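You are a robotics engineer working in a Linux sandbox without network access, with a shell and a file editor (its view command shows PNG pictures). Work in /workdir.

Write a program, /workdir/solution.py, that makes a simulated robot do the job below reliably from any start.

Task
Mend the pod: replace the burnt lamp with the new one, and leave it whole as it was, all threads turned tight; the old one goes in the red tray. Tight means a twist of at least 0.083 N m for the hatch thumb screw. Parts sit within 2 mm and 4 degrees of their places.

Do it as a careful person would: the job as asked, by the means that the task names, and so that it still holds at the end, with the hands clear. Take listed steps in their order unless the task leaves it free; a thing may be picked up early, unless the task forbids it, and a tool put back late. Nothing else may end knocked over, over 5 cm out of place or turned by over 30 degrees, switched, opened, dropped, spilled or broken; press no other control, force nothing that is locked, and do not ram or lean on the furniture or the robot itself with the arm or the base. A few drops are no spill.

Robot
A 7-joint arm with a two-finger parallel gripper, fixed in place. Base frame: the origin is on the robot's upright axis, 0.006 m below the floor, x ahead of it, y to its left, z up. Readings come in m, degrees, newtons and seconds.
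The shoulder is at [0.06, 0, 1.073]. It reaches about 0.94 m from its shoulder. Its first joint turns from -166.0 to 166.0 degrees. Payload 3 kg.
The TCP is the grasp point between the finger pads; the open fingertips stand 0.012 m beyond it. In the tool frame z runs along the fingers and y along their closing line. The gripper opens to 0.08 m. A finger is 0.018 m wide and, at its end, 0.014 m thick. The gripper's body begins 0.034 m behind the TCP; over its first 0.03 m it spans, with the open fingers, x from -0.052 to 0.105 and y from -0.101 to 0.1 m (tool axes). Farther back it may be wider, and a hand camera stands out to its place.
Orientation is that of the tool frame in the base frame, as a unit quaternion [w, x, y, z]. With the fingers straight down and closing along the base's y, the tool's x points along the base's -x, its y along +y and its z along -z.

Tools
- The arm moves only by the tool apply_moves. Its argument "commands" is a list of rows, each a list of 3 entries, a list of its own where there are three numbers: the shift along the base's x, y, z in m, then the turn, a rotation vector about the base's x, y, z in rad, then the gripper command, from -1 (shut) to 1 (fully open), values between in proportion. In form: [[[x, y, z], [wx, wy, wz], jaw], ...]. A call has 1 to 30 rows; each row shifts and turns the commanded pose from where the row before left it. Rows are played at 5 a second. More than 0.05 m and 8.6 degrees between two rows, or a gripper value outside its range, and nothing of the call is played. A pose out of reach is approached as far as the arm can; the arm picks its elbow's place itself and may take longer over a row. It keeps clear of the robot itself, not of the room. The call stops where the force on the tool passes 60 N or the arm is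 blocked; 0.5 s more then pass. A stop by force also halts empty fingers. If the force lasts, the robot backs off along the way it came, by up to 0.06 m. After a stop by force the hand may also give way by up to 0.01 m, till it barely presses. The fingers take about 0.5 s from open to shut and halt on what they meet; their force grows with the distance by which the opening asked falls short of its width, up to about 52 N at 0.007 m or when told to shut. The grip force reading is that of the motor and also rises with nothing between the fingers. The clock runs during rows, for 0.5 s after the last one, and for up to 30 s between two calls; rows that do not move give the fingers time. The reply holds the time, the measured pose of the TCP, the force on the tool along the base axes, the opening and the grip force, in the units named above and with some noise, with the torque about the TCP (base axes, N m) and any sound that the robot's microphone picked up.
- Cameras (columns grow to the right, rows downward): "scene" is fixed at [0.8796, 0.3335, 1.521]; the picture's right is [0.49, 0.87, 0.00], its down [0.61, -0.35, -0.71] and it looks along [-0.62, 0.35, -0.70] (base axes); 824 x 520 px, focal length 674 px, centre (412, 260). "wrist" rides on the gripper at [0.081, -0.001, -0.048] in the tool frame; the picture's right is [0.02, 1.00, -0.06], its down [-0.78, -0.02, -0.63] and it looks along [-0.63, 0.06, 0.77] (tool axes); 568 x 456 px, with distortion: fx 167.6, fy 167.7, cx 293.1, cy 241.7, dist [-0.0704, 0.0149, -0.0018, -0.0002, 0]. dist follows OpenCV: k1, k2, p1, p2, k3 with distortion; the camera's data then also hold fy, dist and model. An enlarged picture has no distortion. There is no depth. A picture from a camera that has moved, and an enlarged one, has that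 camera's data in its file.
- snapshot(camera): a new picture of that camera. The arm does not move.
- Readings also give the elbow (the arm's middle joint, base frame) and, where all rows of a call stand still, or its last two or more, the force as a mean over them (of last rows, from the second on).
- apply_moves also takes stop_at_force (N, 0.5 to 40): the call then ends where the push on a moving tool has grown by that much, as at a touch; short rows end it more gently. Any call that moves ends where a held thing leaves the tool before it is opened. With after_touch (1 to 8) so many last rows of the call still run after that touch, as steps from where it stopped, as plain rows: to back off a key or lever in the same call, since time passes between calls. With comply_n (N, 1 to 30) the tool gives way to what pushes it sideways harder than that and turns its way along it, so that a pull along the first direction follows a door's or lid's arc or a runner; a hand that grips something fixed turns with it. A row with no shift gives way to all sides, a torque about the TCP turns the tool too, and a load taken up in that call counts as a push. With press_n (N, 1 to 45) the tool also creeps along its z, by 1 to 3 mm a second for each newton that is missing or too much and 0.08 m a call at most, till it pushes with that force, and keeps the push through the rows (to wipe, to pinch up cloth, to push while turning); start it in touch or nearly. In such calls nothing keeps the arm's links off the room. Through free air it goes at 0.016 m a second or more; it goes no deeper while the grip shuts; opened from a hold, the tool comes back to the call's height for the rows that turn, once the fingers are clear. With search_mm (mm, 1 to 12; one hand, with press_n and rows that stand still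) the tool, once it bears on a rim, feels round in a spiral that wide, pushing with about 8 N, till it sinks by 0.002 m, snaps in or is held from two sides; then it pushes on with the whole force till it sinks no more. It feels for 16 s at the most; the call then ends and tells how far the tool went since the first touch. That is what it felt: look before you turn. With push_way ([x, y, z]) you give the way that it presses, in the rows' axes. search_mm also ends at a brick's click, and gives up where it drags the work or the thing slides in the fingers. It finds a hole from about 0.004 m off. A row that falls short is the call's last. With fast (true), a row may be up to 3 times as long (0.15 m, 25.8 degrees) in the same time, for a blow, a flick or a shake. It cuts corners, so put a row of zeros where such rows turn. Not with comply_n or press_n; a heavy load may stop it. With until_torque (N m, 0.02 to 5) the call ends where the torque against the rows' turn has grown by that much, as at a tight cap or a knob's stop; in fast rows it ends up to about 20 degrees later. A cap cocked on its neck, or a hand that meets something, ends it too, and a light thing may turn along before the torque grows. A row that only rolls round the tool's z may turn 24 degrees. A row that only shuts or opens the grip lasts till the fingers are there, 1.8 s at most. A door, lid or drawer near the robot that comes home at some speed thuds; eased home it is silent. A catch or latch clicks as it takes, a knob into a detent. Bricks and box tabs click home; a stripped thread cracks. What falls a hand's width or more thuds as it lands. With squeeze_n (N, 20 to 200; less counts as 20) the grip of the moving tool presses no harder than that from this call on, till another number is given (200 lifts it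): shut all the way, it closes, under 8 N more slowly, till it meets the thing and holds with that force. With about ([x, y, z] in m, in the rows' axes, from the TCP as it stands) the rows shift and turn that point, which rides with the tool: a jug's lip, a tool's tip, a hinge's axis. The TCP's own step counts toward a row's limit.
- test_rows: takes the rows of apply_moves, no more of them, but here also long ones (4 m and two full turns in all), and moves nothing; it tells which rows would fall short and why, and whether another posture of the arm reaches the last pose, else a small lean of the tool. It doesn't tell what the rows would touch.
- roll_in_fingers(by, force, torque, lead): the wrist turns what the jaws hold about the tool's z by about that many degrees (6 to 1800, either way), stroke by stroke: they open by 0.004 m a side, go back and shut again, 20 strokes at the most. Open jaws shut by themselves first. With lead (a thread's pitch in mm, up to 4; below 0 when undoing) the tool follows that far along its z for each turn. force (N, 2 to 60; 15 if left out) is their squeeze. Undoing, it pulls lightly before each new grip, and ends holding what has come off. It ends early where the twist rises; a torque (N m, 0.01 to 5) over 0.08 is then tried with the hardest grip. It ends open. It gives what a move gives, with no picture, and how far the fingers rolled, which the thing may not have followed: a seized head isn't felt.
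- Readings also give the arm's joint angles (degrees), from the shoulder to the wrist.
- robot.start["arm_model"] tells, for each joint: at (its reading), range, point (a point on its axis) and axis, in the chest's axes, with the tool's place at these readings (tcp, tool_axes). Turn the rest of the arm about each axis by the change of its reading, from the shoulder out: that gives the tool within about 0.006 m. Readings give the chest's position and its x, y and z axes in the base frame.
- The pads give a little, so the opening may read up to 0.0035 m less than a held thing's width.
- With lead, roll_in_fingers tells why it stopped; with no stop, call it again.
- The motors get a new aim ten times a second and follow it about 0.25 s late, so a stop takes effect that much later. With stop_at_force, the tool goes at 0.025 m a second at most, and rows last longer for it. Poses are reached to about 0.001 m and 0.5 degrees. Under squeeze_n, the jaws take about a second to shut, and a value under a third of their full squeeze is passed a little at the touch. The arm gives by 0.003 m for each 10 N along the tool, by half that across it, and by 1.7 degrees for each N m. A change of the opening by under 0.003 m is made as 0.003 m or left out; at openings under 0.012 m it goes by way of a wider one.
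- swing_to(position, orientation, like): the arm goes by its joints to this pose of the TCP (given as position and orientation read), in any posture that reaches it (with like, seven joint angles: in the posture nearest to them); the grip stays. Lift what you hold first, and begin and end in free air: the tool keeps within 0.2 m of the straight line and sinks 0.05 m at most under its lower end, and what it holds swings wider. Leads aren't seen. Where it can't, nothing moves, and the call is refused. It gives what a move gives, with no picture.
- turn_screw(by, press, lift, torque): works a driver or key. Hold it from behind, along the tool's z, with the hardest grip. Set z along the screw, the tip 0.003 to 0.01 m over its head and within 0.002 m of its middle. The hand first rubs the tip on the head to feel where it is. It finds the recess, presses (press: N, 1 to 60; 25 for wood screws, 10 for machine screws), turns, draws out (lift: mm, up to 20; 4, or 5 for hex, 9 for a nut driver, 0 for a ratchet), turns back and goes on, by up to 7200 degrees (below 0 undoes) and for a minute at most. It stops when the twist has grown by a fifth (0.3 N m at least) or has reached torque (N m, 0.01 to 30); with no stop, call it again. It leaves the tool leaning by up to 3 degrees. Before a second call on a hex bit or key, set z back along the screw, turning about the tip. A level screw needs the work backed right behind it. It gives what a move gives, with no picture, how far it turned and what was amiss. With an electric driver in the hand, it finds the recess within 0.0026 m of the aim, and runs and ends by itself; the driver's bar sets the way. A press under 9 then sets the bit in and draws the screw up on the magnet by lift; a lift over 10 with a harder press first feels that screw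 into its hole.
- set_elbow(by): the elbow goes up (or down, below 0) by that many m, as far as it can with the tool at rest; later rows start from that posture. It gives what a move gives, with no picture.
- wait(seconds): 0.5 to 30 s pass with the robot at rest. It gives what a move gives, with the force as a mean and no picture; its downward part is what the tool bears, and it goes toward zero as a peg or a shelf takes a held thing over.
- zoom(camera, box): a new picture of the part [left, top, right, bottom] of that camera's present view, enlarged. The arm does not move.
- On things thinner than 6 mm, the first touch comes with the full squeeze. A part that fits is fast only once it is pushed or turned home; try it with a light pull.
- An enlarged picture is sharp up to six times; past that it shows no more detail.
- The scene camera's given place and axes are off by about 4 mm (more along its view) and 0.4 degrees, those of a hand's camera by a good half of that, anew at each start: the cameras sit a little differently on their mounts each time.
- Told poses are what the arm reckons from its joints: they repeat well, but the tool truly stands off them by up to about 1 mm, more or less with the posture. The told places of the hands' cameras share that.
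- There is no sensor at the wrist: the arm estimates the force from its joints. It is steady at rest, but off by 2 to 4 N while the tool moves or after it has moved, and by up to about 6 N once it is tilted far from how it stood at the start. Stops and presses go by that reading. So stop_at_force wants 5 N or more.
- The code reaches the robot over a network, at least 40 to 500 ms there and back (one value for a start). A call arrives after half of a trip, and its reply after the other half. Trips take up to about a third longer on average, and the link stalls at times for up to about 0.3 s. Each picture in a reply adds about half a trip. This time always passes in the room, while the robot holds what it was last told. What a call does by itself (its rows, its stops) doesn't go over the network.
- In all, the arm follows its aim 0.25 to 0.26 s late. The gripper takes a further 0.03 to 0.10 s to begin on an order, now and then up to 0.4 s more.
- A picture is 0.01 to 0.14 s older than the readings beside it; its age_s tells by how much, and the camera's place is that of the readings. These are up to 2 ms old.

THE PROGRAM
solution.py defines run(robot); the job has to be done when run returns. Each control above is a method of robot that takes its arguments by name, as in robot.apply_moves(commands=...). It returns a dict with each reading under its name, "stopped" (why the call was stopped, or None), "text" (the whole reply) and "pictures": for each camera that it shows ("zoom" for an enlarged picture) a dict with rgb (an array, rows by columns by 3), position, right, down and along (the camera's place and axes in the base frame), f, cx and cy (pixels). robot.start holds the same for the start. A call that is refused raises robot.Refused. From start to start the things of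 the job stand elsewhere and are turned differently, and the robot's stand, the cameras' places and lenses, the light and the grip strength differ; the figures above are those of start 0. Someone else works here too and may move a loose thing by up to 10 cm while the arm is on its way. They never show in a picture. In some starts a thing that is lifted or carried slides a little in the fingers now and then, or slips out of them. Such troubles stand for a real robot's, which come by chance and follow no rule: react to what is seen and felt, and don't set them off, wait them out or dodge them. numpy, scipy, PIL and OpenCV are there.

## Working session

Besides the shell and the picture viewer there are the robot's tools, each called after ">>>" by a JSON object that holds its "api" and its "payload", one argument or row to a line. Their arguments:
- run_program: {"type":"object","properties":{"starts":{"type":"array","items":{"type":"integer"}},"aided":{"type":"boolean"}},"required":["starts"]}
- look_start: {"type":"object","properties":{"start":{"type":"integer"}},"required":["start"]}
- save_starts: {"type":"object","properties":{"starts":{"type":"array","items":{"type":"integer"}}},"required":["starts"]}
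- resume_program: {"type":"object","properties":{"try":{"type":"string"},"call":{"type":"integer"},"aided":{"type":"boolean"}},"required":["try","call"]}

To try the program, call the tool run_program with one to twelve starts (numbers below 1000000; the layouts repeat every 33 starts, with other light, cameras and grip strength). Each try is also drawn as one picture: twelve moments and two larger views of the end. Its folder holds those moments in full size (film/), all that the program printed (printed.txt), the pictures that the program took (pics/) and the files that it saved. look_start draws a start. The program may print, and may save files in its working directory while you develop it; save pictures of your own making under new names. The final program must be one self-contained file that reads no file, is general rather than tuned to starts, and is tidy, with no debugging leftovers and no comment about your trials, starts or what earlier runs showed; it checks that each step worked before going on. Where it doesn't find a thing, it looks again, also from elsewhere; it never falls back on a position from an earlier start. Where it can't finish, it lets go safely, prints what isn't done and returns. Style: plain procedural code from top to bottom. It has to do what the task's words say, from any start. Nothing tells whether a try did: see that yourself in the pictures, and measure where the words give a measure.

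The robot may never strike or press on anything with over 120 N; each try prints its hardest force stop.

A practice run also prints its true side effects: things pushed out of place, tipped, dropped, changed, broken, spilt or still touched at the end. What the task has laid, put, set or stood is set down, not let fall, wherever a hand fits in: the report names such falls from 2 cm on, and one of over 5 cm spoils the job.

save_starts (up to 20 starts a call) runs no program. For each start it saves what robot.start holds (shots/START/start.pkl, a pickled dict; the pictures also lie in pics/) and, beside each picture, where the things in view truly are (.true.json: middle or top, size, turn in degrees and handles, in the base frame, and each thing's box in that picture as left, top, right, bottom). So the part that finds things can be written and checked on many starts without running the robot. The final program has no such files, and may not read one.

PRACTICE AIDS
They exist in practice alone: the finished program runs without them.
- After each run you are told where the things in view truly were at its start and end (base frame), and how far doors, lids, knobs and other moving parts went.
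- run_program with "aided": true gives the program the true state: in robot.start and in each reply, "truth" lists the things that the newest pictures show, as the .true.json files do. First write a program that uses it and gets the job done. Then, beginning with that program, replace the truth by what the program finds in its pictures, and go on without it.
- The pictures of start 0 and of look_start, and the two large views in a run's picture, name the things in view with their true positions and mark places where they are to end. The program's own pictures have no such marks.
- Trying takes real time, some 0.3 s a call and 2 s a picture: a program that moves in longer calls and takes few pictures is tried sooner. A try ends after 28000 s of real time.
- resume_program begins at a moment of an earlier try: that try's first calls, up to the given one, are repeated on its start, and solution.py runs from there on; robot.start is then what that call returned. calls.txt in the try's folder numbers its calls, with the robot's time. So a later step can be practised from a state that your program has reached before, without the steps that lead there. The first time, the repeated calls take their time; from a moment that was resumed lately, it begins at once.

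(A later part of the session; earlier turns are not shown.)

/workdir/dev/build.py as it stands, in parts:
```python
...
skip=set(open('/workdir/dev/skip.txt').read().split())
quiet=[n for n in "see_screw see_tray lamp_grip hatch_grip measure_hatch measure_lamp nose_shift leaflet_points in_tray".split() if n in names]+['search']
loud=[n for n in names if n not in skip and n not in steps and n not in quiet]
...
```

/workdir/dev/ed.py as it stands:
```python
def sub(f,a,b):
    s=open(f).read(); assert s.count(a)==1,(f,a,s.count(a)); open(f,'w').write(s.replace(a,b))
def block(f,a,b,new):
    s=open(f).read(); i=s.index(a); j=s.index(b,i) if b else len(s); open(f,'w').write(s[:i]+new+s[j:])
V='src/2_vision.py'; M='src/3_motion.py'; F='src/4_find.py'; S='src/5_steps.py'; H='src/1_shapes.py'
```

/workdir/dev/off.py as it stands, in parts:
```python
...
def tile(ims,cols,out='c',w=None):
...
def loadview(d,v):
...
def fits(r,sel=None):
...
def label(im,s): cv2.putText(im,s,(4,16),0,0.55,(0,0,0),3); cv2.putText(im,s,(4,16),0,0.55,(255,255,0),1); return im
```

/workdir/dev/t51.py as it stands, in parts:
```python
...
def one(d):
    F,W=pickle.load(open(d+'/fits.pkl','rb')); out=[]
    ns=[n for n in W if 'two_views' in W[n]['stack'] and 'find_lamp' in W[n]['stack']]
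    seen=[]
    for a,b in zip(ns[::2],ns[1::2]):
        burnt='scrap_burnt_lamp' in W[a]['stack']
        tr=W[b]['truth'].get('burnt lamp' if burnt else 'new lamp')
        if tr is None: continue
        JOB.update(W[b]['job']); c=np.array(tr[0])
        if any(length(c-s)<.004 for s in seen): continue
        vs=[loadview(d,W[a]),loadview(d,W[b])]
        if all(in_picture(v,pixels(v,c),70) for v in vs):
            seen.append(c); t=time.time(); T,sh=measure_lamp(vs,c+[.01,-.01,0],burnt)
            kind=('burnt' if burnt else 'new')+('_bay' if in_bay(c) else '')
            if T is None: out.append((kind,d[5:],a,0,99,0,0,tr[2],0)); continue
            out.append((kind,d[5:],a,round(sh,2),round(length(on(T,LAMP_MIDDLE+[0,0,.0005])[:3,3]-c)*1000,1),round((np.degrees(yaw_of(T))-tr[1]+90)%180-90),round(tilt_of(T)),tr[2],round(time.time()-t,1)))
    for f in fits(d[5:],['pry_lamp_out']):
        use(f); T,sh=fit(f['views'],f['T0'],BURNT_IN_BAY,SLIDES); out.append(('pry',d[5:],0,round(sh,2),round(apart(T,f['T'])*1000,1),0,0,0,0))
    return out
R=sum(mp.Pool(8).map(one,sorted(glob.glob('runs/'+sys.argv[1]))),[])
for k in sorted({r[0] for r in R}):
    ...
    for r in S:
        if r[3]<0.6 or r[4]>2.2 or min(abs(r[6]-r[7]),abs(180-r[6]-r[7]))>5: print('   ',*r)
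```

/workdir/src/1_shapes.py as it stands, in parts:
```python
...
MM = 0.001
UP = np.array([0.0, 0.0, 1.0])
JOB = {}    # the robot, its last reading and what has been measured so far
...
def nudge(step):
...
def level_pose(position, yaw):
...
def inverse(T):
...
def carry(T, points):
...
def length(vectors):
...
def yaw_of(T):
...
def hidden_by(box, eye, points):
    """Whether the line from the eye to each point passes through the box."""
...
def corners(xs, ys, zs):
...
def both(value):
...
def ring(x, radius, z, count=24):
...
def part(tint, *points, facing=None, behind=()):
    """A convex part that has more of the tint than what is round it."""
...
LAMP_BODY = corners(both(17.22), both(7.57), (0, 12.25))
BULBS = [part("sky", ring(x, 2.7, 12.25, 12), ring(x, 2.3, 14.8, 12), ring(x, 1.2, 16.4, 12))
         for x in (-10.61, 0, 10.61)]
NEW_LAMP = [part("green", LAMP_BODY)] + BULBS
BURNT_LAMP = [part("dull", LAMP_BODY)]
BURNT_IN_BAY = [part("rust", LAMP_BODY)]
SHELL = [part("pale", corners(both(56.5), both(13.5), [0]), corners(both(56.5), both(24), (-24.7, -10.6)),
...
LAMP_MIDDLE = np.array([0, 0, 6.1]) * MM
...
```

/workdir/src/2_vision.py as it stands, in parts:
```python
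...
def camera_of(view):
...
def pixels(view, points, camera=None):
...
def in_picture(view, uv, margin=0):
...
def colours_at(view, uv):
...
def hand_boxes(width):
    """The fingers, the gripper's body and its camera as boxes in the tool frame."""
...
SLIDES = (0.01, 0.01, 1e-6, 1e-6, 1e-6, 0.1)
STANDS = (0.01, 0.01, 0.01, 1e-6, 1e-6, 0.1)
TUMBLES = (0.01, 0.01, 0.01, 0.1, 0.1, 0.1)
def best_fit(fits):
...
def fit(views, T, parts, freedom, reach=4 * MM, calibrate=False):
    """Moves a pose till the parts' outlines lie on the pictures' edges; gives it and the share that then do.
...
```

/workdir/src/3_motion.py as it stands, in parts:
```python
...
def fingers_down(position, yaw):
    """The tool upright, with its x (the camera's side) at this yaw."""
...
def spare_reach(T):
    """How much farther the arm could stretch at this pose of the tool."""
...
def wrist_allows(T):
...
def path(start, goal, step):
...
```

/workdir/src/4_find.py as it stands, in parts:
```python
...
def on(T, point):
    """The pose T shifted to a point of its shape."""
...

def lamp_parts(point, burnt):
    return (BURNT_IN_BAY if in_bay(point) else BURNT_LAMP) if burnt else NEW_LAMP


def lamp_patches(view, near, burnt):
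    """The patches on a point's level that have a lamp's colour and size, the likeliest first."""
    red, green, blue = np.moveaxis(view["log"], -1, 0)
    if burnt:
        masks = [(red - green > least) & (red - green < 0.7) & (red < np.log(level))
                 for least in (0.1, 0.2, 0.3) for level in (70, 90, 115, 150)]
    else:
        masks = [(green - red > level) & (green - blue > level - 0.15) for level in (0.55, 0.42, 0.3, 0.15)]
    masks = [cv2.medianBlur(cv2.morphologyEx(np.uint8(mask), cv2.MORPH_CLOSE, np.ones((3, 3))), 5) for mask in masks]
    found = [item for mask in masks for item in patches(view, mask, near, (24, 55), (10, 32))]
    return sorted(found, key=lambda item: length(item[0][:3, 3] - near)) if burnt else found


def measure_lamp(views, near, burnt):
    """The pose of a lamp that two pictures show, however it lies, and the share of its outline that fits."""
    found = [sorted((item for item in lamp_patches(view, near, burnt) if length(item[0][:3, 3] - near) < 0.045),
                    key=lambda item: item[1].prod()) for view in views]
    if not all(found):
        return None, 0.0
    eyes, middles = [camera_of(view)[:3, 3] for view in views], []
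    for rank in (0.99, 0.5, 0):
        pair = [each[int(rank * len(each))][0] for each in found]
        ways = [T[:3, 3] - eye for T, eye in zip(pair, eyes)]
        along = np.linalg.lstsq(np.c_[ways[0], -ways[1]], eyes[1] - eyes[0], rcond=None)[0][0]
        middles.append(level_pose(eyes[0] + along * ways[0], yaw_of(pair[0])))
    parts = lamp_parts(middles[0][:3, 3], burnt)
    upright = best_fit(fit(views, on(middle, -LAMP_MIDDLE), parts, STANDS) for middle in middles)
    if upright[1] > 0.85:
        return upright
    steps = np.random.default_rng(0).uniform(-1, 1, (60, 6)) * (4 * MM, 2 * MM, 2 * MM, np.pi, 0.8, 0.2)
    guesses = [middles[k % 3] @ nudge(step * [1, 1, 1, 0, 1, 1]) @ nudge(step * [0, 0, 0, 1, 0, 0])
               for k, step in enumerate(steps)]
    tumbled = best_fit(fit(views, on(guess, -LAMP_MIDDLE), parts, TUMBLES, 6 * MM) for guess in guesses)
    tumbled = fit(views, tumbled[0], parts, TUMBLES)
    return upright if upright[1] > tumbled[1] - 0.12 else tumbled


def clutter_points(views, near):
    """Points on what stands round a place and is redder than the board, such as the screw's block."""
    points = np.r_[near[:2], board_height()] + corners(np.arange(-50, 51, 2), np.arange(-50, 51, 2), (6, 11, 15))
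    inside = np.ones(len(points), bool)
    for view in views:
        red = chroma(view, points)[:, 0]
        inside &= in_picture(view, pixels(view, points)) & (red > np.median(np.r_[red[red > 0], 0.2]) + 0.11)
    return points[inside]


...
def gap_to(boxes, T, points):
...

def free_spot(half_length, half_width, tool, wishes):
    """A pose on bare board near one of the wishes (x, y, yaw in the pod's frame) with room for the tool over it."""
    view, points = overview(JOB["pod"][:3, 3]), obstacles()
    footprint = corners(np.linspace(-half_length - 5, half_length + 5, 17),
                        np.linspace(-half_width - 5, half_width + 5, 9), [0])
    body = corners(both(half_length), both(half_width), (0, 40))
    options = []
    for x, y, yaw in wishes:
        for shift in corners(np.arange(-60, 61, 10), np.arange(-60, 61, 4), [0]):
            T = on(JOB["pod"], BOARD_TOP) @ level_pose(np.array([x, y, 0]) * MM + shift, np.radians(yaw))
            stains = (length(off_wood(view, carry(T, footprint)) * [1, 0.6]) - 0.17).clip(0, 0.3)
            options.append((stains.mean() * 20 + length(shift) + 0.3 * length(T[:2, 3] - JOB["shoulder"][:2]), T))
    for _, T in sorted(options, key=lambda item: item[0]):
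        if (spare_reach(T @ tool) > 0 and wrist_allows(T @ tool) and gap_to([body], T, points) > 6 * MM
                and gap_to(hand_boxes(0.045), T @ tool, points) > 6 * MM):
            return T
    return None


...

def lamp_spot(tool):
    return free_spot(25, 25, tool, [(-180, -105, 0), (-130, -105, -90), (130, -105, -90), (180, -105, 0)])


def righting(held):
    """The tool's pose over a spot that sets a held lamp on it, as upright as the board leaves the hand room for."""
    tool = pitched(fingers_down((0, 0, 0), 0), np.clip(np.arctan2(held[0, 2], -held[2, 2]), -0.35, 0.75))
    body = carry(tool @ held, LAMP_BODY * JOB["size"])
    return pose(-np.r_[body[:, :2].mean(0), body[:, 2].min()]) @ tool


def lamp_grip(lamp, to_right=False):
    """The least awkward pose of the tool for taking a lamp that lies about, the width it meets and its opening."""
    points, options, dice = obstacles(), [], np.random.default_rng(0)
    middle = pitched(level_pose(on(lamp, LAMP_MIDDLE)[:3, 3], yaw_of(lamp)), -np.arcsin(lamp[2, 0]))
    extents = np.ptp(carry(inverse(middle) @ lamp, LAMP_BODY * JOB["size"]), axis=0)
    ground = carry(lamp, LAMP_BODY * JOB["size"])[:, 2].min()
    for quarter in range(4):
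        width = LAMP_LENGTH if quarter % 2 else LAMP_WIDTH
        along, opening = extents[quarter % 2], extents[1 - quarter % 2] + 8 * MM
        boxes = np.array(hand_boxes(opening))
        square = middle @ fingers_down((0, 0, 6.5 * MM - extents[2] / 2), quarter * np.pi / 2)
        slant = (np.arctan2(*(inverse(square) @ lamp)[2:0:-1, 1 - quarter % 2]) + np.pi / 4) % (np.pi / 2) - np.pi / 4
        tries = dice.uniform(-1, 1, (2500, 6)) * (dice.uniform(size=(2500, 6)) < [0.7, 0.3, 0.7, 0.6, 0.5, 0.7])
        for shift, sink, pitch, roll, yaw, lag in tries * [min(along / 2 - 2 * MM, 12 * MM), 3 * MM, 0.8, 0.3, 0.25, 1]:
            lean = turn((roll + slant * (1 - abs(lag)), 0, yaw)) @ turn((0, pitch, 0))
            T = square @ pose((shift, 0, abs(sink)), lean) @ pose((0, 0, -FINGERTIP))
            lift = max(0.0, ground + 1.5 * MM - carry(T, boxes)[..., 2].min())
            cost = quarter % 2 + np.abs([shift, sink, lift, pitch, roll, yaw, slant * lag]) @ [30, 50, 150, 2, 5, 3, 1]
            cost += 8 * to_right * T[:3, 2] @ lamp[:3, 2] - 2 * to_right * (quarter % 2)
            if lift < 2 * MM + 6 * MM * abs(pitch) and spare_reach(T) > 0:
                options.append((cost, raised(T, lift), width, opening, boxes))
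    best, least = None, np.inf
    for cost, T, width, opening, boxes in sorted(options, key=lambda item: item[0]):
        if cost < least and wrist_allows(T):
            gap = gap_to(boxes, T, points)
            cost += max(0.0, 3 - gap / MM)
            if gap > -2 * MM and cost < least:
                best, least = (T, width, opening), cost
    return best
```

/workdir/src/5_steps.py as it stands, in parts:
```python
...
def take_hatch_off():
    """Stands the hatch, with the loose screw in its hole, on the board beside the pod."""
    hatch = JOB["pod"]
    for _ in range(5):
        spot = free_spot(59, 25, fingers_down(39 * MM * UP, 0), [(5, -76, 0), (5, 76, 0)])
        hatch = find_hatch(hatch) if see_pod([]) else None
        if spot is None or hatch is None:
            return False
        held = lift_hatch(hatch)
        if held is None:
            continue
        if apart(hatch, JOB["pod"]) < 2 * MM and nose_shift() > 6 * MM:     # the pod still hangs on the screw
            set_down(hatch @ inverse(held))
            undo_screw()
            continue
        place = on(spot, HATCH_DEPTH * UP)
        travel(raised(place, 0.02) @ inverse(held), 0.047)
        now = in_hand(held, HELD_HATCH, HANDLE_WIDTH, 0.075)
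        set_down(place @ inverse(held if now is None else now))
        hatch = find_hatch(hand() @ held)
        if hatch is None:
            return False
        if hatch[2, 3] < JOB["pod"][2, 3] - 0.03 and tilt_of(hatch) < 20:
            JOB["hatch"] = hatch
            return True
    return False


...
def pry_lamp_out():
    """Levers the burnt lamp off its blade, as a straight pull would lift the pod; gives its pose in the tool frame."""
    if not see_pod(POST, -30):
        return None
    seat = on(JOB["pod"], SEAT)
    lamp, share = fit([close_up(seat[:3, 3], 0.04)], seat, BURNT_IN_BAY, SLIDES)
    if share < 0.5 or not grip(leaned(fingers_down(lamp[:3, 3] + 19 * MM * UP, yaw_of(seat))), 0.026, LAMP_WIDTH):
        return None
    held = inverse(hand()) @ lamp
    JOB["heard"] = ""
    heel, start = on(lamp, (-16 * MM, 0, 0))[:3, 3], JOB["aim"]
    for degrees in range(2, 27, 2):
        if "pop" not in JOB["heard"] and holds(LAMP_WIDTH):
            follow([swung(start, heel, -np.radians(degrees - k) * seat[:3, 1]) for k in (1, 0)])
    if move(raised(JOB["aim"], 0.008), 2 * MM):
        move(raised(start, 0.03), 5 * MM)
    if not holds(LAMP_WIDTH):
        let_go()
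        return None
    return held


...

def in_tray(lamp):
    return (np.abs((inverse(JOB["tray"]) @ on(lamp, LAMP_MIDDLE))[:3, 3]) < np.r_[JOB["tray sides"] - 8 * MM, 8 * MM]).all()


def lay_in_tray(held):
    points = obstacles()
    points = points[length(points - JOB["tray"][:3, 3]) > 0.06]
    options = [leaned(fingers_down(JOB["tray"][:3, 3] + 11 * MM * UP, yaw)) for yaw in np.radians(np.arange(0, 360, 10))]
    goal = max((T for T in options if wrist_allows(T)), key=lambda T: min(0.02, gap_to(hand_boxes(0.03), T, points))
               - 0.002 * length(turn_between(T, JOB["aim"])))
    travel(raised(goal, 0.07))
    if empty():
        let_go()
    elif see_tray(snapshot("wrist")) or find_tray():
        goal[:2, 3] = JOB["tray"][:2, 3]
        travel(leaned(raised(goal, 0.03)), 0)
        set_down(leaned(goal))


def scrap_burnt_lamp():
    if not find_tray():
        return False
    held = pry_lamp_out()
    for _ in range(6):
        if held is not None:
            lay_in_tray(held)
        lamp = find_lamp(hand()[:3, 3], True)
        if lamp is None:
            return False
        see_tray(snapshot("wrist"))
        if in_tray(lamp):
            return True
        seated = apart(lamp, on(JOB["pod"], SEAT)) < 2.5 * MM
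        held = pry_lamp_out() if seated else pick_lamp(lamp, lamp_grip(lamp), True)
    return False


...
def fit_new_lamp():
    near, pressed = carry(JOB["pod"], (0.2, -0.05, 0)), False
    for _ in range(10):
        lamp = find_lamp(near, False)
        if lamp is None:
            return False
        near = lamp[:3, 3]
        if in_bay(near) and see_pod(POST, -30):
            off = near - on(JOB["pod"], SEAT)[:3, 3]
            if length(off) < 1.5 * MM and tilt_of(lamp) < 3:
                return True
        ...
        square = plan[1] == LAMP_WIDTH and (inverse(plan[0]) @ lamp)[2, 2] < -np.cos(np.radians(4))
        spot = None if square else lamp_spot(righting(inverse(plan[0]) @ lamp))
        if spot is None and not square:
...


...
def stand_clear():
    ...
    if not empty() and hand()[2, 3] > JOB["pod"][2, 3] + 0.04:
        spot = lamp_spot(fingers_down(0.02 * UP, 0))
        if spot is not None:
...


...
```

```bash
cd /workdir && python dev/ev.py '029*' | sed 's/#[0-9]* in_tray=False//g' | cut -c1-700; cat dev/sl.py
```

```text
029_start45 twF pop 
    SLIP #156 scrap_burnt_lamp/lay_in_tray pod[-64.8 0.7 50.3|-10.6 0.1 0.1]
     #202 pick_lamp=None 
    SLIP #223 fit_new_lamp/plug_lamp_in pod[104.9 -33.8 54.7|33.6 -0.3 0.0]
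    snap | pick_lamp6 lift_hatch1 plug_lamp_in2 find_lamp8 | Not done: put the hatch back; tighten the thumb screw / calls 329 sim 796 cpu 51
029_start46 twF pop 
    SLIP #134 scrap_burnt_lamp/lay_in_tray pod[-79.2 34.1 50.1|0.6 0.3 0.1]
    #141 measure_lamp=(None #145 see_tray=False  
    SLIP #193 fit_new_lamp/plug_lamp_in pod[155.4 -77.8 52.7|-152.0 -0.0 0.1]
    #465 fit_new_lamp=False | pick_lamp10 lift_hatch1 plug_lamp_in3 find_lamp12 | Not done: fit the new lamp; put the hatch back; tighten the thumb screw / calls 466 sim 1018 cpu 68
029_start47 #18 REACH(survey) twF pop 
    SLIP #153 scrap_burnt_lamp/lay_in_tray pod[-63.7 -6.0 50.0|0.5 0.0 0.1]
    #160 measure_lamp=(None #170 measure_lamp=(None #174 measure_lamp=(None #180 measure_lamp=(None #184 measure_lamp=(None #192 measure_lamp=(None #192 find_lamp=None #192 scrap_burnt_lamp=False | lift_hatch1 find_lamp1 | Not done: put the burnt lamp in the red tray; fit the new lamp; put the hatch back; tighten the thumb screw / calls 194 sim 529 cpu 23
029_start49 twF pop 
    SLIP #125 scrap_burnt_lamp/pry_lamp_out pod[-15.1 0.6 26.3|0.4 -0.1 -0.2]
    #127 pry_lamp_out=None #132 see_tray=False  
    SLIP #181 fit_new_lamp/plug_lamp_in pod[-11.3 1.0 58.9|-2.4 -0.2 0.1]
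    snap | pick_lamp5 lift_hatch1 plug_lamp_in2 find_lamp7 | Not done: put the hatch back; tighten the thumb screw / calls 285 sim 616 cpu 46
029_start50 twF pop 
    SLIP #127 scrap_burnt_lamp/pry_lamp_out pod[-15.3 0.3 25.5|0.2 0.2 -0.1]
    #129 pry_lamp_out=None  
    SLIP #182 fit_new_lamp/plug_lamp_in pod[34.8 -14.8 57.5|-11.6 -0.1 0.1]
    #189 measure_lamp=(None #195 measure_lamp=(None snap | pick_lamp9 lift_hatch1 plug_lamp_in4 find_lamp11 | Not done: put the hatch back; tighten the thumb screw / calls 436 sim 1028 cpu 68
029_start51 twF pop 
    SLIP #126 scrap_burnt_lamp/lay_in_tray pod[-86.2 -8.0 50.0|-6.6 0.1 -0.1]
    #133 measure_lamp=(None #137 measure_lamp=(None  
    SLIP #200 fit_new_lamp/move_lamp_aside pod[15.2 -68.6 60.1|-52.5 -8.8 0.1]
    #232 find_lamp=None #232 fit_new_lamp=False | pick_lamp2 lift_hatch1 find_lamp4 | Not done: fit the new lamp; put the hatch back; tighten the thumb screw / calls 234 sim 566 cpu 41
029_start52 twF pop 
    SLIP #138 scrap_burnt_lamp/lay_in_tray pod[-57.7 17.9 50.5|-0.5 -0.2 0.2]
     
    SLIP #194 fit_new_lamp/plug_lamp_in pod[58.2 -61.2 55.3|-80.1 -0.3 -0.1]
    #201 lamp_grip=None #201 fit_new_lamp=False | pick_lamp2 lift_hatch1 find_lamp4 | Not done: fit the new lamp; put the hatch back; tighten the thumb screw / calls 203 sim 506 cpu 30
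029_start53 twF pop 
    SLIP #133 scrap_burnt_lamp/pry_lamp_out pod[-15.9 0.2 21.9|0.1 -1.8 0.1]
    #135 pry_lamp_out=None  
    SLIP #189 fit_new_lamp/plug_lamp_in pod[18.4 10.2 58.4|-36.1 0.4 0.2]
    #196 measure_lamp=(None #202 measure_lamp=(None #208 measure_lamp=(None #214 measure_lamp=(None #220 measure_lamp=(None #220 find_lamp=None #220 fit_new_lamp=False | pick_lamp2 lift_hatch1 find_lamp4 | Not done: fit the new lamp; put the hatch back; tighten the thumb screw / calls 222 sim 591 cpu 18
029_start54 twF pop 
    SLIP #138 scrap_burnt_lamp/pry_lamp_out pod[-21.5 -0.6 8.0|-0.1 -18.0 0.4]
    #140 pry_lamp_out=None #145 measure_lamp=(None #149 measure_lamp=(None  #164 touch(grip) 
    SLIP #205 fit_new_lamp/move_lamp_aside pod[147.1 -93.8 60.1|-70.4 -4.2 -0.3]
    #521 fit_new_lamp=False | pick_lamp11 lift_hatch1 plug_lamp_in4 find_lamp12 | Not done: fit the new lamp; put the hatch back; tighten the thumb screw / calls 522 sim 1151 cpu 82
029_start55 twF pop 
    SLIP #133 scrap_burnt_lamp/pry_lamp_out pod[-14.9 0.1 25.9|-0.0 -0.2 0.0]
    #135 pry_lamp_out=None  
    SLIP #190 fit_new_lamp/plug_lamp_in pod[29.0 -35.1 56.9|10.1 -0.1 -0.2]
    snap | pick_lamp5 lift_hatch1 plug_lamp_in2 find_lamp7 | Not done: put the hatch back; tighten the thumb screw / calls 295 sim 667 cpu 39
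029_start56 twF pop 
    SLIP #129 scrap_burnt_lamp/lay_in_tray pod[-59.6 12.0 50.2|2.9 -0.4 0.1]
    #136 measure_lamp=(None  #143 pick_lamp=None  #153 pick_lamp=None  #163 pick_lamp=None  #173 pick_lamp=None  #183 pick_lamp=None  #193 pick_lamp=None #193 scrap_burnt_lamp=False | pick_lamp6 lift_hatch1 find_lamp6 | Not done: put the burnt lamp in the red tray; fit the new lamp; put the hatch back; tighten the thumb screw / calls 195 sim 479 cpu 22
029_start57 twF pop 
    SLIP #138 scrap_burnt_lamp/pry_lamp_out pod[-14.2 0.6 26.4|0.2 0.2 -0.2]
    #140 pry_lamp_out=None  
    SLIP #193 fit_new_lamp/plug_lamp_in pod[192.8 -136.5 50.8|39.9 -0.2 -0.0]
    snap | pick_lamp3 lift_hatch1 plug_lamp_in2 find_lamp5 | Not done: put the hatch back; tighten the thumb screw / calls 240 sim 622 cpu 20
import sys,glob,re
for pat in sys.argv[1:]:
  for d in sorted(glob.glob('/workdir/runs/'+pat),key=lambda p:(p.split('_start')[0],int(p.split('start')[-1]))):
    L=[re.sub(' +',' ',l.strip()) for l in open(d+'/log.txt')]
    print(d.split('/')[-1],open(d+'/printed.txt').read().split('\n')[0][:40])
    for i,s in enumerate(L):
        if 'left the tool' in s:
            t=[x[5:] for x in L[i+1:i+6] if re.match('TRUE (pod hatch|hatch th|new|burnt)',x)]
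            t=[re.sub(r'^(\w+ )*(\w+) \[.*?\] \S+ (\S+) .*',r'\2 tilt \3',x) for x in t]
            f=[x for x in L[i:] if re.match('< find_(hatch|lamp)',x)][:1]
            print('   ','inj ' if 'INJ' in s else 'REAL',s.split()[0],re.search(r'pod\[.*?\|',s).group(0),t,f)
```

```bash
cd /workdir && for s in 46 54 50; do echo == $s; dev/lg 029_start$s '> fit_new_lamp' | grep -E "TRUE new|< find_lamp|< lamp_grip|< pick_lamp|< in_hand|heard|stopped|> plug|> move_lamp|> press_l" | awk '/TRUE/{t=$0; next} {if ($0~/find_lamp/ && t) print t; print}' | cut -c1-130 | head -48; done
```

```text
== 46
 < find_lamp [517.0 642.5 755.1|168.7]
 < lamp_grip ([517.0 642.5 774.2|168.7] 0.0151 0.0232)
 < pick_lamp [-0.2 0.0 19.1|-0.0 -0.3 -0.0]
 > plug_lamp_in #192
 #193 appl[12] t493 pod[155.4 -77.8 52.7|-152.0 -0.0 0.1] F [0.4 0.1 -0.3] T [-0.08 0.09 0.12] w0.0 ['stopped INJECTED: left the t
 TRUE new lamp [0.453 0.572 0.752] -171.0 180 [0.746 0.759]
 < find_lamp [453.1 571.6 746.8|9.0]
 < lamp_grip ([453.1 571.6 765.9|9.0] 0.0151 0.0232)
 < pick_lamp [0.1 0.2 21.0|0.0 -0.2 0.0]
 > plug_lamp_in #213
 < in_hand [-0.6 0.2 22.0|-0.1 0.8 -0.0]
 < in_hand [-0.6 0.2 22.2|-0.1 0.4 -0.0]
 TRUE new lamp [0.252 0.667 0.818] -162.0 180 [0.812 0.824]
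 < find_lamp [251.8 666.2 811.0|17.4]
 > press_lamp_down #244
 #251 appl[15 6] t592 pod[-16.2 0.3 8.4|0.1 -0.1 0.1] F [0.7 1.8 0.8] T [-0.27 0.11 0.07] w0.0 ['stopped in row 15: the force on t
 TRUE new lamp [0.25 0.67 0.812] -161.0 137 [0.802 0.822]
 < find_lamp [248.9 673.7 815.6|19.1 0.1 -44.1]
 < lamp_grip ([253.3 664.6 823.0|-59.6 27.7 -0.1] 0.0344 0.0425)
 < pick_lamp [-5.8 0.0 11.6|-89.9 0.0 -71.7]
 > move_lamp_aside #285
 #288 appl[25 6] t671 pod[200.1 -116.9 -50.6|0.3 -43.2 -0.1] F [-0.3 -1.2 0.5] T [-0.01 0.07 0.18] w35.1 ['stopped in row 13: the 
 TRUE new lamp [0.504 0.626 0.763] -65.0 90 [0.756 0.771]
 < find_lamp [498.7 622.8 762.4|114.7 0.3 89.0]
 < lamp_grip ([504.6 625.6 773.9|-155.4 -9.6 0.3] 0.0344 0.0425)
 < pick_lamp [5.0 0.2 12.7|90.0 0.0 79.5]
 > move_lamp_aside #313
 #316 appl[25 6] t731 pod[130.6 -106.7 -53.2|-90.4 20.2 -0.1] F [1.6 0.5 0.8] T [-0.14 0.02 0.08] w34.3 ['stopped in row 17: the f
 TRUE new lamp [0.423 0.618 0.763] 19.0 90 [0.756 0.771]
 < find_lamp [425.0 611.6 762.7|18.5 0.3 87.2]
 < lamp_grip ([422.5 619.2 772.4|-71.4 -25.9 -0.3] 0.0344 0.0425)
 < pick_lamp [2.5 0.1 12.2|90.0 0.0 66.7]
 > move_lamp_aside #339
 #342 appl[25 6] t784 pod[-129.1 -60.0 -55.8|-89.9 19.9 -0.0] F [0.3 1.4 -0.3] T [-0.22 -0.08 0.09] w34.3 ['stopped in row 16: the
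 TRUE new lamp [0.166 0.565 0.762] 19.0 0 [0.756 0.768]
 < find_lamp [165.7 564.5 755.0|18.8]
 < lamp_grip ([166.5 562.3 774.0|-71.2 7.7 -0.0] 0.0344 0.0425)
 < pick_lamp [-0.1 0.4 19.3|90.0 -0.0 7.7]
 > move_lamp_aside #365
 #368 appl[25 6] t836 pod[131.5 -102.7 -54.1|-89.8 7.7 0.0] F [1.0 1.0 1.6] T [-0.16 0.06 0.09] w34.0 ['stopped in row 16: the for
 TRUE new lamp [0.425 0.614 0.762] 19.0 0 [0.756 0.768]
 < find_lamp [424.6 613.9 755.1|18.9]
 < lamp_grip ([428.6 615.3 773.6|-161.1 -19.4 0.0] 0.0151 0.0232)
 < pick_lamp [-2.4 0.3 18.9|-0.0 -19.5 0.0]
 > move_lamp_aside #388
 #392 appl[25 6] t889 pod[185.7 -105.6 -54.5|-0.1 -19.6 0.1] F [0.6 0.2 1.0] T [-0.09 0.11 0.11] w14.6 ['stopped in row 17: the fo
 TRUE new lamp [0.481 0.628 0.762] -161.0 0 [0.756 0.768]
 < find_lamp [481.3 627.6 754.9|18.7]
== 54
 < find_lamp [488.9 688.7 742.7|29.7]
 < lamp_grip ([487.8 688.1 761.9|29.7 -5.4 -0.0] 0.0151 0.0225)
 < pick_lamp [-0.6 0.3 18.8|-0.0 -5.3 0.0]
 > move_lamp_aside #204
 #205 appl[18] t544 pod[147.1 -93.8 60.1|-70.4 -4.2 -0.3] F [0.0 0.8 -1.3] T [-0.08 -0.17 -0.02] w0.0 ['stopped INJECTED: left the
 TRUE new lamp [0.441 0.609 0.749] -55.0 180 [0.743 0.755]
 < find_lamp [441.3 609.5 742.9|124.8]
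 < lamp_grip ([441.3 609.5 762.1|-55.2] 0.0151 0.0225)
 < pick_lamp [0.5 0.4 18.5|0.0 -0.2 -0.0]
 > plug_lamp_in #238
 < in_hand [-0.4 0.0 18.8|-0.0 0.4 -0.0]
 < in_hand [-0.9 -0.1 19.5|-0.0 -1.2 0.0]
 TRUE new lamp [0.245 0.69 0.797] 8.0 136 [0.787 0.806]
 < find_lamp [243.5 693.8 791.4|8.7 0.0 42.9]
 < lamp_grip ([244.6 686.6 807.6|-81.3 27.5 -0.0] 0.0344 0.0409)
 < pick_lamp [1.2 -0.3 18.3|90.0 0.0 -15.5]
 > move_lamp_aside #284
 #287 appl[25 6] t705 pod[129.3 -99.2 -52.9|-90.0 -15.6 -0.1] F [-0.2 -0.7 1.1] T [0.17 -0.18 0.27] w32.2 ['stopped in row 17: the
 TRUE new lamp [0.403 0.617 0.749] 8.0 180 [0.743 0.755]
 < find_lamp [402.8 617.4 742.5|8.6]
 < lamp_grip ([405.6 617.7 761.4|-173.2 -12.5 -0.0] 0.0151 0.0225)
 < pick_lamp [-0.6 -0.4 18.5|-0.0 -12.6 0.0]
 > move_lamp_aside #309
 #313 appl[25 6] t763 pod[188.6 -109.8 -52.0|0.2 -12.8 -0.2] F [-1.4 0.3 -0.2] T [0.12 -0.27 0.05] w14.0 ['stopped in row 17: the 
 TRUE new lamp [0.465 0.622 0.749] -171.0 180 [0.743 0.755]
 < find_lamp [465.8 622.0 742.9|9.6]
 < lamp_grip ([465.8 622.0 762.1|9.6] 0.0151 0.0225)
 < pick_lamp [-0.0 -0.3 18.9|0.0 -0.3 0.0]
 > plug_lamp_in #334
 < in_hand [0.2 0.0 19.2|-0.1 1.0 -0.0]
 < in_hand [-0.3 -0.1 19.7|-0.1 -0.6 0.0]
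 TRUE new lamp [0.244 0.693 0.797] -172.0 136 [0.787 0.806]
 < find_lamp [243.0 697.0 791.7|8.6 -0.2 42.9]
 < lamp_grip ([244.0 689.8 807.9|-81.4 27.5 0.2] 0.0344 0.0409)
 < pick_lamp [0.9 -0.1 17.4|90.0 -0.0 -15.7]
 > move_lamp_aside #380
 #383 appl[25 6] t892 pod[130.5 -99.5 -53.4|-90.2 -16.1 -0.0] F [-0.7 0.0 1.2] T [0.0 -0.3 0.11] w32.2 ['stopped in row 16: the fo
 TRUE new lamp [0.404 0.621 0.749] -171.0 180 [0.743 0.755]
 < find_lamp [404.3 621.0 742.5|8.9]
 < lamp_grip ([407.0 621.4 761.3|-172.9 -12.5 0.0] 0.0151 0.0225)
 < pick_lamp [-2.3 0.9 19.4|-0.0 -12.5 0.0]
 > move_lamp_aside #406
 #410 appl[25 6] t952 pod[189.2 -107.5 -50.9|-0.2 -12.4 0.1] F [0.3 -0.3 0.8] T [0.2 -0.02 -0.02] w13.9 ['stopped in row 19: the f
 TRUE new lamp [0.464 0.627 0.749] 8.0 180 [0.743 0.755]
 < find_lamp [463.9 626.9 742.6|8.2]
 < lamp_grip ([463.9 626.9 761.8|8.2] 0.0151 0.0225)
 < pick_lamp [0.5 0.4 19.3|0.0 0.1 -0.0]
 > plug_lamp_in #427
== 50
 < find_lamp [577.7 602.8 746.8|117.3]
 < lamp_grip ([577.7 602.8 766.0|-62.7] 0.0151 0.0232)
 < pick_lamp [-0.8 -0.5 19.3|-0.0]
 > plug_lamp_in #181
 #182 appl[15] t495 pod[34.8 -14.8 57.5|-11.6 -0.1 0.1] F [-1.5 0.3 1.3] T [-0.1 -0.19 -0.07] w0.0 ['stopped INJECTED: left the to
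 TRUE new lamp [0.355 0.546 0.744] 41.0 180 [0.738 0.75]
 < find_lamp [354.6 545.9 739.6|41.3]
 < lamp_grip ([354.6 545.9 758.8|41.3] 0.0151 0.0232)
 < pick_lamp [-0.3 -0.4 19.3|-0.0 0.1 0.0]
 > plug_lamp_in #212
 < in_hand [-0.9 0.1 21.6|0.0 0.8 0.0]
 < in_hand [-1.7 0.3 22.1|-0.0 -0.4 0.0]
 TRUE new lamp [0.288 0.716 0.803] -11.0 137 [0.793 0.812]
 < find_lamp [287.9 720.2 798.5|169.0 -0.1 -43.2]
 < lamp_grip ([286.3 711.7 815.0|-101.0 27.8 -0.1] 0.0344 0.0426)
 < pick_lamp [0.4 -0.5 18.7|90.0 0.0 -15.4]
 > move_lamp_aside #257
 #260 appl[25 6] t661 pod[-130.7 -98.9 -55.1|-90.1 -15.4 -0.1] F [-0.7 -1.0 0.2] T [0.02 0.04 -0.11] w34.0 ['stopped in row 16: th
 TRUE new lamp [0.156 0.645 0.753] -11.0 180 [0.746 0.759]
 < find_lamp [155.6 645.1 747.3|169.0]
 < lamp_grip ([155.2 643.0 766.3|-11.0 0.0 9.5] 0.0151 0.0232)
 < pick_lamp [0.5 -1.3 18.5|-0.0]
 > move_lamp_aside #283
 #286 appl[25 6] t721 pod[-191.6 -134.5 -53.8|0.3 0.1 -0.1] F [-1.1 -0.6 1.5] T [-0.03 -0.04 -0.17] w14.6 ['stopped in row 13: the
 TRUE new lamp [0.091 0.627 0.753] -11.0 180 [0.746 0.759]
 < find_lamp [90.7 626.3 746.9|169.2]
 < lamp_grip ([90.7 626.3 766.1|169.2] 0.0151 0.0232)
 < pick_lamp [-0.3 -0.0 19.3|0.0 -0.1 -0.0]
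 > plug_lamp_in #308
 < in_hand [0.5 0.3 21.2|0.1 0.7 0.0]
 < in_hand [0.5 0.1 21.1|0.2 0.8 0.0]
 TRUE new lamp [0.288 0.717 0.803] 169.0 136 [0.793 0.812]
 < find_lamp [286.2 712.7 807.5|169.1 0.2 -43.3]
 < lamp_grip ([287.7 716.7 812.6|-100.9 0.0 -3.3] 0.0344 0.0426)
 < pick_lamp [4.2 0.9 7.1|90.0 -0.0 -43.0]
 > move_lamp_aside #355
 #358 appl[25 6] t874 pod[-128.9 -109.2 -52.8|-90.2 20.5 -0.1] F [-1.7 -0.4 1.9] T [-0.2 -0.2 -0.06] w34.2 ['stopped in row 16: th
 TRUE new lamp [0.156 0.643 0.754] 168.0 90 [0.746 0.762]
 < find_lamp [154.1 636.3 755.3|167.8 -0.8 -88.9]
 < lamp_grip ([156.7 648.0 765.3|-101.8 -27.3 -0.9] 0.0344 0.0426)
 < pick_lamp [6.0 0.4 15.2|90.0 0.0 63.7]
 > move_lamp_aside #381
 #384 appl[25 6] t933 pod[-185.8 -131.5 -51.3|0.1 20.1 -0.1] F [-0.9 -2.5 1.7] T [0.22 -0.13 -0.24] w34.2 ['stopped in row 15: the
 TRUE new lamp [0.102 0.632 0.753] -80.0 0 [0.746 0.759]
 < find_lamp [102.0 631.3 747.9|100.2]
 < lamp_grip ([102.0 631.3 767.1|100.2] 0.0151 0.0232)
 < pick_lamp [0.2 0.2 19.3|-0.0 0.2 0.0]
 > plug_lamp_in #405
```

```bash
cd /workdir && cat > dev/t53.py <<'E'
exec(open('/workdir/dev/off.py').read())
cases=[]
for d in sorted(glob.glob('runs/029_*'))+sorted(glob.glob('runs/03[0-9]_*')):
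    if not os.path.exists(d+'/fits.pkl'): continue
    F,W=pickle.load(open(d+'/fits.pkl','rb'))
    ns=[n for n in W if 'two_views' in W[n]['stack'] and 'fit_new_lamp' in W[n]['stack']]
    seen=[]
    for a,b in zip(ns[::2],ns[1::2]):
        tr=W[b]['truth']['new lamp']; JOB.update(W[b]['job']); c=np.array(tr[0])
        if tr[2]<10: continue
        vs=[loadview(d,W[a]),loadview(d,W[b])]
        if all(in_picture(v,pixels(v,c),30) for v in vs) and not any(length(c-s)<.004 for s in seen):
            seen.append(c); cases.append((d[9:],a,vs,tr,W[b]['job']))
pickle.dump(cases,open('/tmp/new.pkl','wb')); print(len(cases))
ims=[]
for name,a,vs,tr,job in cases[::2][:12]:
    JOB.update(job)
    for v in vs:
        u=pixels(v,np.array(tr[0])).astype(int)
        crop=lambda i: np.pad(i,((100,100),(100,100),(0,0)))[u[1]:u[1]+200,u[0]:u[0]+200]
        ims+=[label(crop(v['rgb']).copy(),f'{name} {a} {tr[2]}')]
tile(ims,6)
E
python dev/t53.py; for s in 47 53; do dev/lg 029_start$s 'INJ' | grep -E "TRUE (new|burnt)" | tail -2; done
```

```text
19
 TRUE burnt lamp [0.19 0.9 0.752] 122.0 180 [0.746 0.758]
 TRUE new lamp [0.487 0.636 0.778] 146.0 0 [0.772 0.784]
 TRUE new lamp [0.246 0.837 0.745] -78.0 90 [0.737 0.753]
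```

View /workdir/pics/c.png

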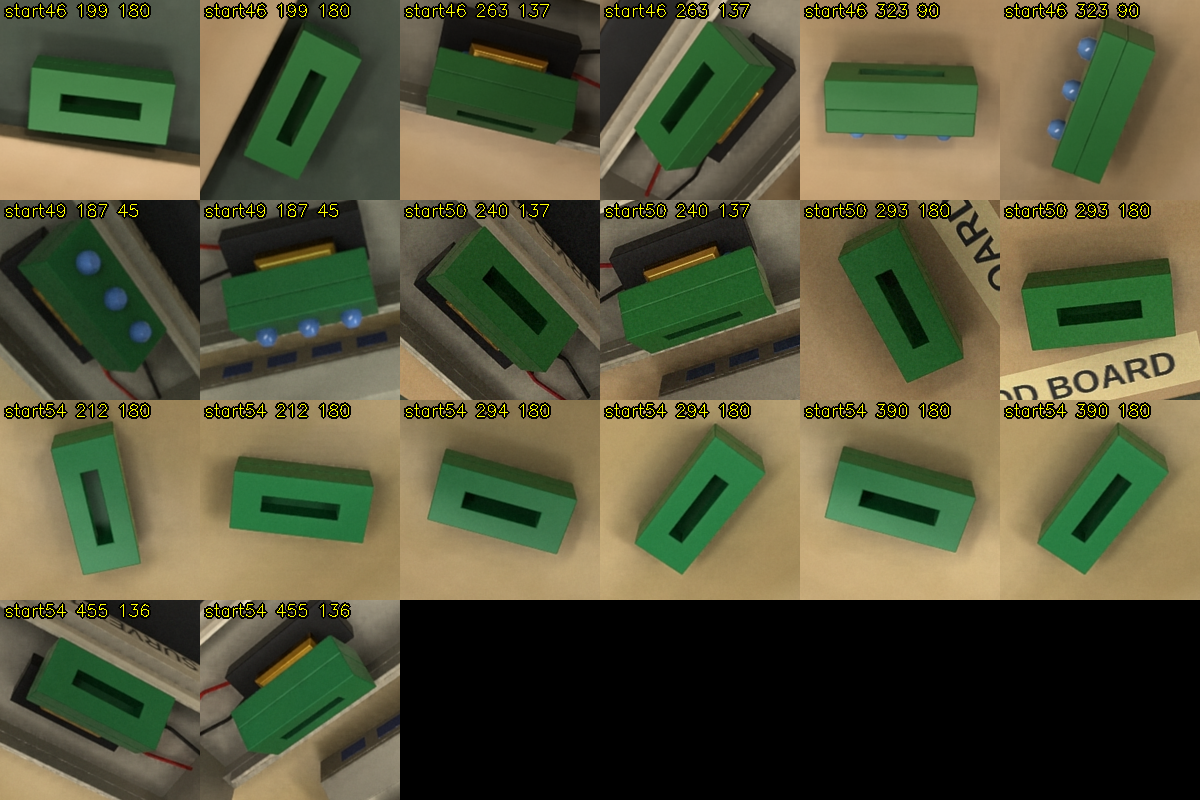

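```bash
cd /workdir && cat > dev/t54.py <<'E'
exec(open('/workdir/dev/off.py').read())
R=[]
for d in sorted(glob.glob('runs/02[2-9]_*')):
    if not os.path.exists(d+'/fits.pkl'): continue
    F,W=pickle.load(open(d+'/fits.pkl','rb'))
    ns=[n for n in W if 'two_views' in W[n].get('stack',[]) and 'fit_new_lamp' in W[n]['stack']]
    for a,b in list(zip(ns[::2],ns[1::2]))[:2]:
        tr=W[b]['truth']['new lamp']; JOB.update(W[b]['job']); c=np.array(tr[0])
        if tr[2]>3: continue
        vs=[loadview(d,W[a]),loadview(d,W[b])]
        T,sh=fit(vs,on(level_pose(c,np.radians(tr[1])),-LAMP_MIDDLE),NEW_LAMP,STANDS)
        if sh<.6: continue
        for v in vs:
            col=colours_at(v,pixels(v,carry(T,corners((-10.6,0,10.6),[0],[14.5])*JOB['size'])))
            body=colours_at(v,pixels(v,carry(T,corners((-5,5),(-4,4),[12])*JOB['size']))).mean(0)
            for r,g,b_ in col: R.append((b_-g,b_-r,body[2]-body[1],body[2]-body[0]))
print(len(R)); print(np.percentile(R,[0,1,10,50,90,99,100],axis=0))
E
python dev/t54.py
```

```text
648
[[-0.0457 -0.0455 -0.8038 -0.1091]
 [ 0.0088  0.0217 -0.7916 -0.0356]
 [ 0.2305  0.4855 -0.655   0.0413]
 [ 0.3296  0.6703 -0.5344  0.1749]
 [ 0.3951  0.7778 -0.3821  0.3066]
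 [ 0.4379  0.8777 -0.3196  0.3816]
 [ 0.4463  0.896  -0.2648  0.4874]]
```

```bash
cd /workdir && cat > /tmp/e.py <<'E'
exec(open('dev/ed.py').read())
sub(H,'''ring(x, 1.2, 16.4, 12))
         for x in''','''ring(x, 1.2, 16.4, 12),
              behind=[LAMP_BODY * 0.99]) for x in''')
sub(H,'''BURNT_LAMP = [part("dull", LAMP_BODY)]
BURNT_IN_BAY = [part("rust", LAMP_BODY)]''','''BURNT_LAMP = [part("rust", LAMP_BODY)]
BURNT_IN_TRAY = [part("dull", LAMP_BODY)]''')
sub(S,'seat, BURNT_IN_BAY, SLIDES','seat, BURNT_LAMP, SLIDES')
block(S,'def in_tray','def lay_in_tray','')
sub(S,'if in_tray(lamp):','if in_tray(on(lamp, LAMP_MIDDLE)[:3, 3], -8 * MM):')
block(F,'def lamp_parts','def lamp_patches','''def in_tray(point, margin=0.0):
    return (np.abs(carry(inverse(JOB["tray"]), point)) < np.r_[JOB["tray sides"], 16 * MM] + margin).all()


def lamp_parts(point, burnt):
    return (BURNT_IN_TRAY if in_tray(point) else BURNT_LAMP) if burnt else NEW_LAMP


''')
block(F,'def measure_lamp','def measure_lamp','''def bulbs_seen(views, lamp):
    """How many points of the bulbs that should show at this pose are blue, less those that are not."""
    points = np.vstack([ring(x, 1.2, 14.5, 4) for x in (-10.6, 0, 10.6)]) * JOB["size"]
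    count = 0
    for view in views:
        shown = ~hidden_by(LAMP_BODY * JOB["size"], carry(inverse(lamp), camera_of(view)[:3, 3]), points)
        count += shown @ np.sign(colours_at(view, pixels(view, carry(lamp, points))) @ [-1, -1, 2] - 0.4)
    return count


''')
block(F,'    upright = best_fit(fit(views, on(middle','def clutter_points','''    lamp, share = best_fit(fit(views, on(middle, -LAMP_MIDDLE), parts, STANDS) for middle in middles)
    if share < 0.85:
        steps = np.random.default_rng(0).uniform(-1, 1, (60, 6)) * (4 * MM, 2 * MM, 2 * MM, np.pi, 0.8, 0.2)
        guesses = [middles[k % 3] @ nudge(step * [1, 1, 1, 0, 1, 1]) @ nudge(step * [0, 0, 0, 1, 0, 0])
                   for k, step in enumerate(steps)]
        tumbled = best_fit(fit(views, on(guess, -LAMP_MIDDLE), parts, TUMBLES, 6 * MM) for guess in guesses)[0]
        tumbled, tumbled_share = fit(views, tumbled, parts, TUMBLES)
        if tumbled_share > share + 0.12:
            lamp, share = tumbled, tumbled_share
    flipped = on(lamp, 2 * LAMP_MIDDLE) @ nudge((0, 0, 0, np.pi, 0, 0))
    return flipped if not burnt and bulbs_seen(views, flipped) > bulbs_seen(views, lamp) else lamp, share


''')
sub(F,'def free_spot(half_length, half_width, tool, wishes):','def free_spot(half_length, half_width, tools, wishes):')
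sub(F,'''(x, y, yaw in the pod's frame) with room for the tool over it."""''','''(x, y, yaw in the pod's frame), with room for the tool poses."""''')
sub(F,'''        if (spare_reach(T @ tool) > 0 and wrist_allows(T @ tool) and gap_to([body], T, points) > 6 * MM
                and gap_to(hand_boxes(0.045), T @ tool, points) > 6 * MM):''','''        if gap_to([body], T, points) > 6 * MM and all(
                spare_reach(T @ tool) > 5 * MM and wrist_allows(T @ tool)
                and gap_to(hand_boxes(0.045), T @ tool, points) > 6 * MM for tool in tools):''')
block(F,'def lamp_spot','def righting','')
block(F,'def lamp_grip','def lamp_grip','''def lamp_spot(held):
    """A free spot where the held lamp can be set down, and then be taken square across its width."""
    tools = [righting(held), fingers_down(19 * MM * UP, yaw_of(righting(held) @ held))]
    return free_spot(25, 25, tools, [(x, -105, yaw) for x in both(160) for yaw in (0, -90)])


''')
sub(S,'fingers_down(39 * MM * UP, 0),','[fingers_down(39 * MM * UP, 0)],')
sub(S,'lamp_spot(righting(inverse(plan[0]) @ lamp))','lamp_spot(inverse(plan[0]) @ lamp)')
sub(S,'lamp_spot(fingers_down(0.02 * UP, 0))','lamp_spot(fingers_down(19 * MM * UP, 0))')
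E
python /tmp/e.py; echo " bulbs_seen in_tray" >> dev/skip.txt; sed -i 's/BURNT_IN_BAY/BURNT_LAMP/; s/mp.Pool(8)/mp.Pool(2)/; s/or min(abs(r\[6\]-r\[7\]),abs(180-r\[6\]-r\[7\]))>5/or min(abs(r[6]-r[7]),abs(180-r[6]-r[7])+99*("new" in k))>5/' dev/t51.py; sed -i 's/ leaflet_points in_tray"/ leaflet_points"/' dev/build.py; OMP_NUM_THREADS=1 python dev/t51.py '02[4579]_*'
```

```text
burnt 39 share [0.24  0.798 0.95 ] err [ 1.   2.  50.1] t 0.3974358974358974
    burnt 025_start29 139 0.24 6.9 0 0 0 1.2
    burnt 025_start32 149 0.29 50.1 7 48 0 1.2
burnt_bay 21 share [0.   0.7  0.81] err [ 1.3  2.1 99. ] t 1.1285714285714286
    burnt_bay 027_start52 179 0.31 7.4 8 0 90 1.2
    burnt_bay 029_start51 136 0 99 0 0 154 0
new 78 share [0.62 0.83 0.92] err [1.  1.5 2.1] t 1.0641025641025643
    new 029_start51 207 0.62 0.6 0 173 180 3.2
new_bay 37 share [0.68  0.766 0.86 ] err [1.1 1.5 1.7] t 1.7054054054054055
pry 47 share [0.89 0.93 0.96] err [0. 0. 0.] t 0.0
```

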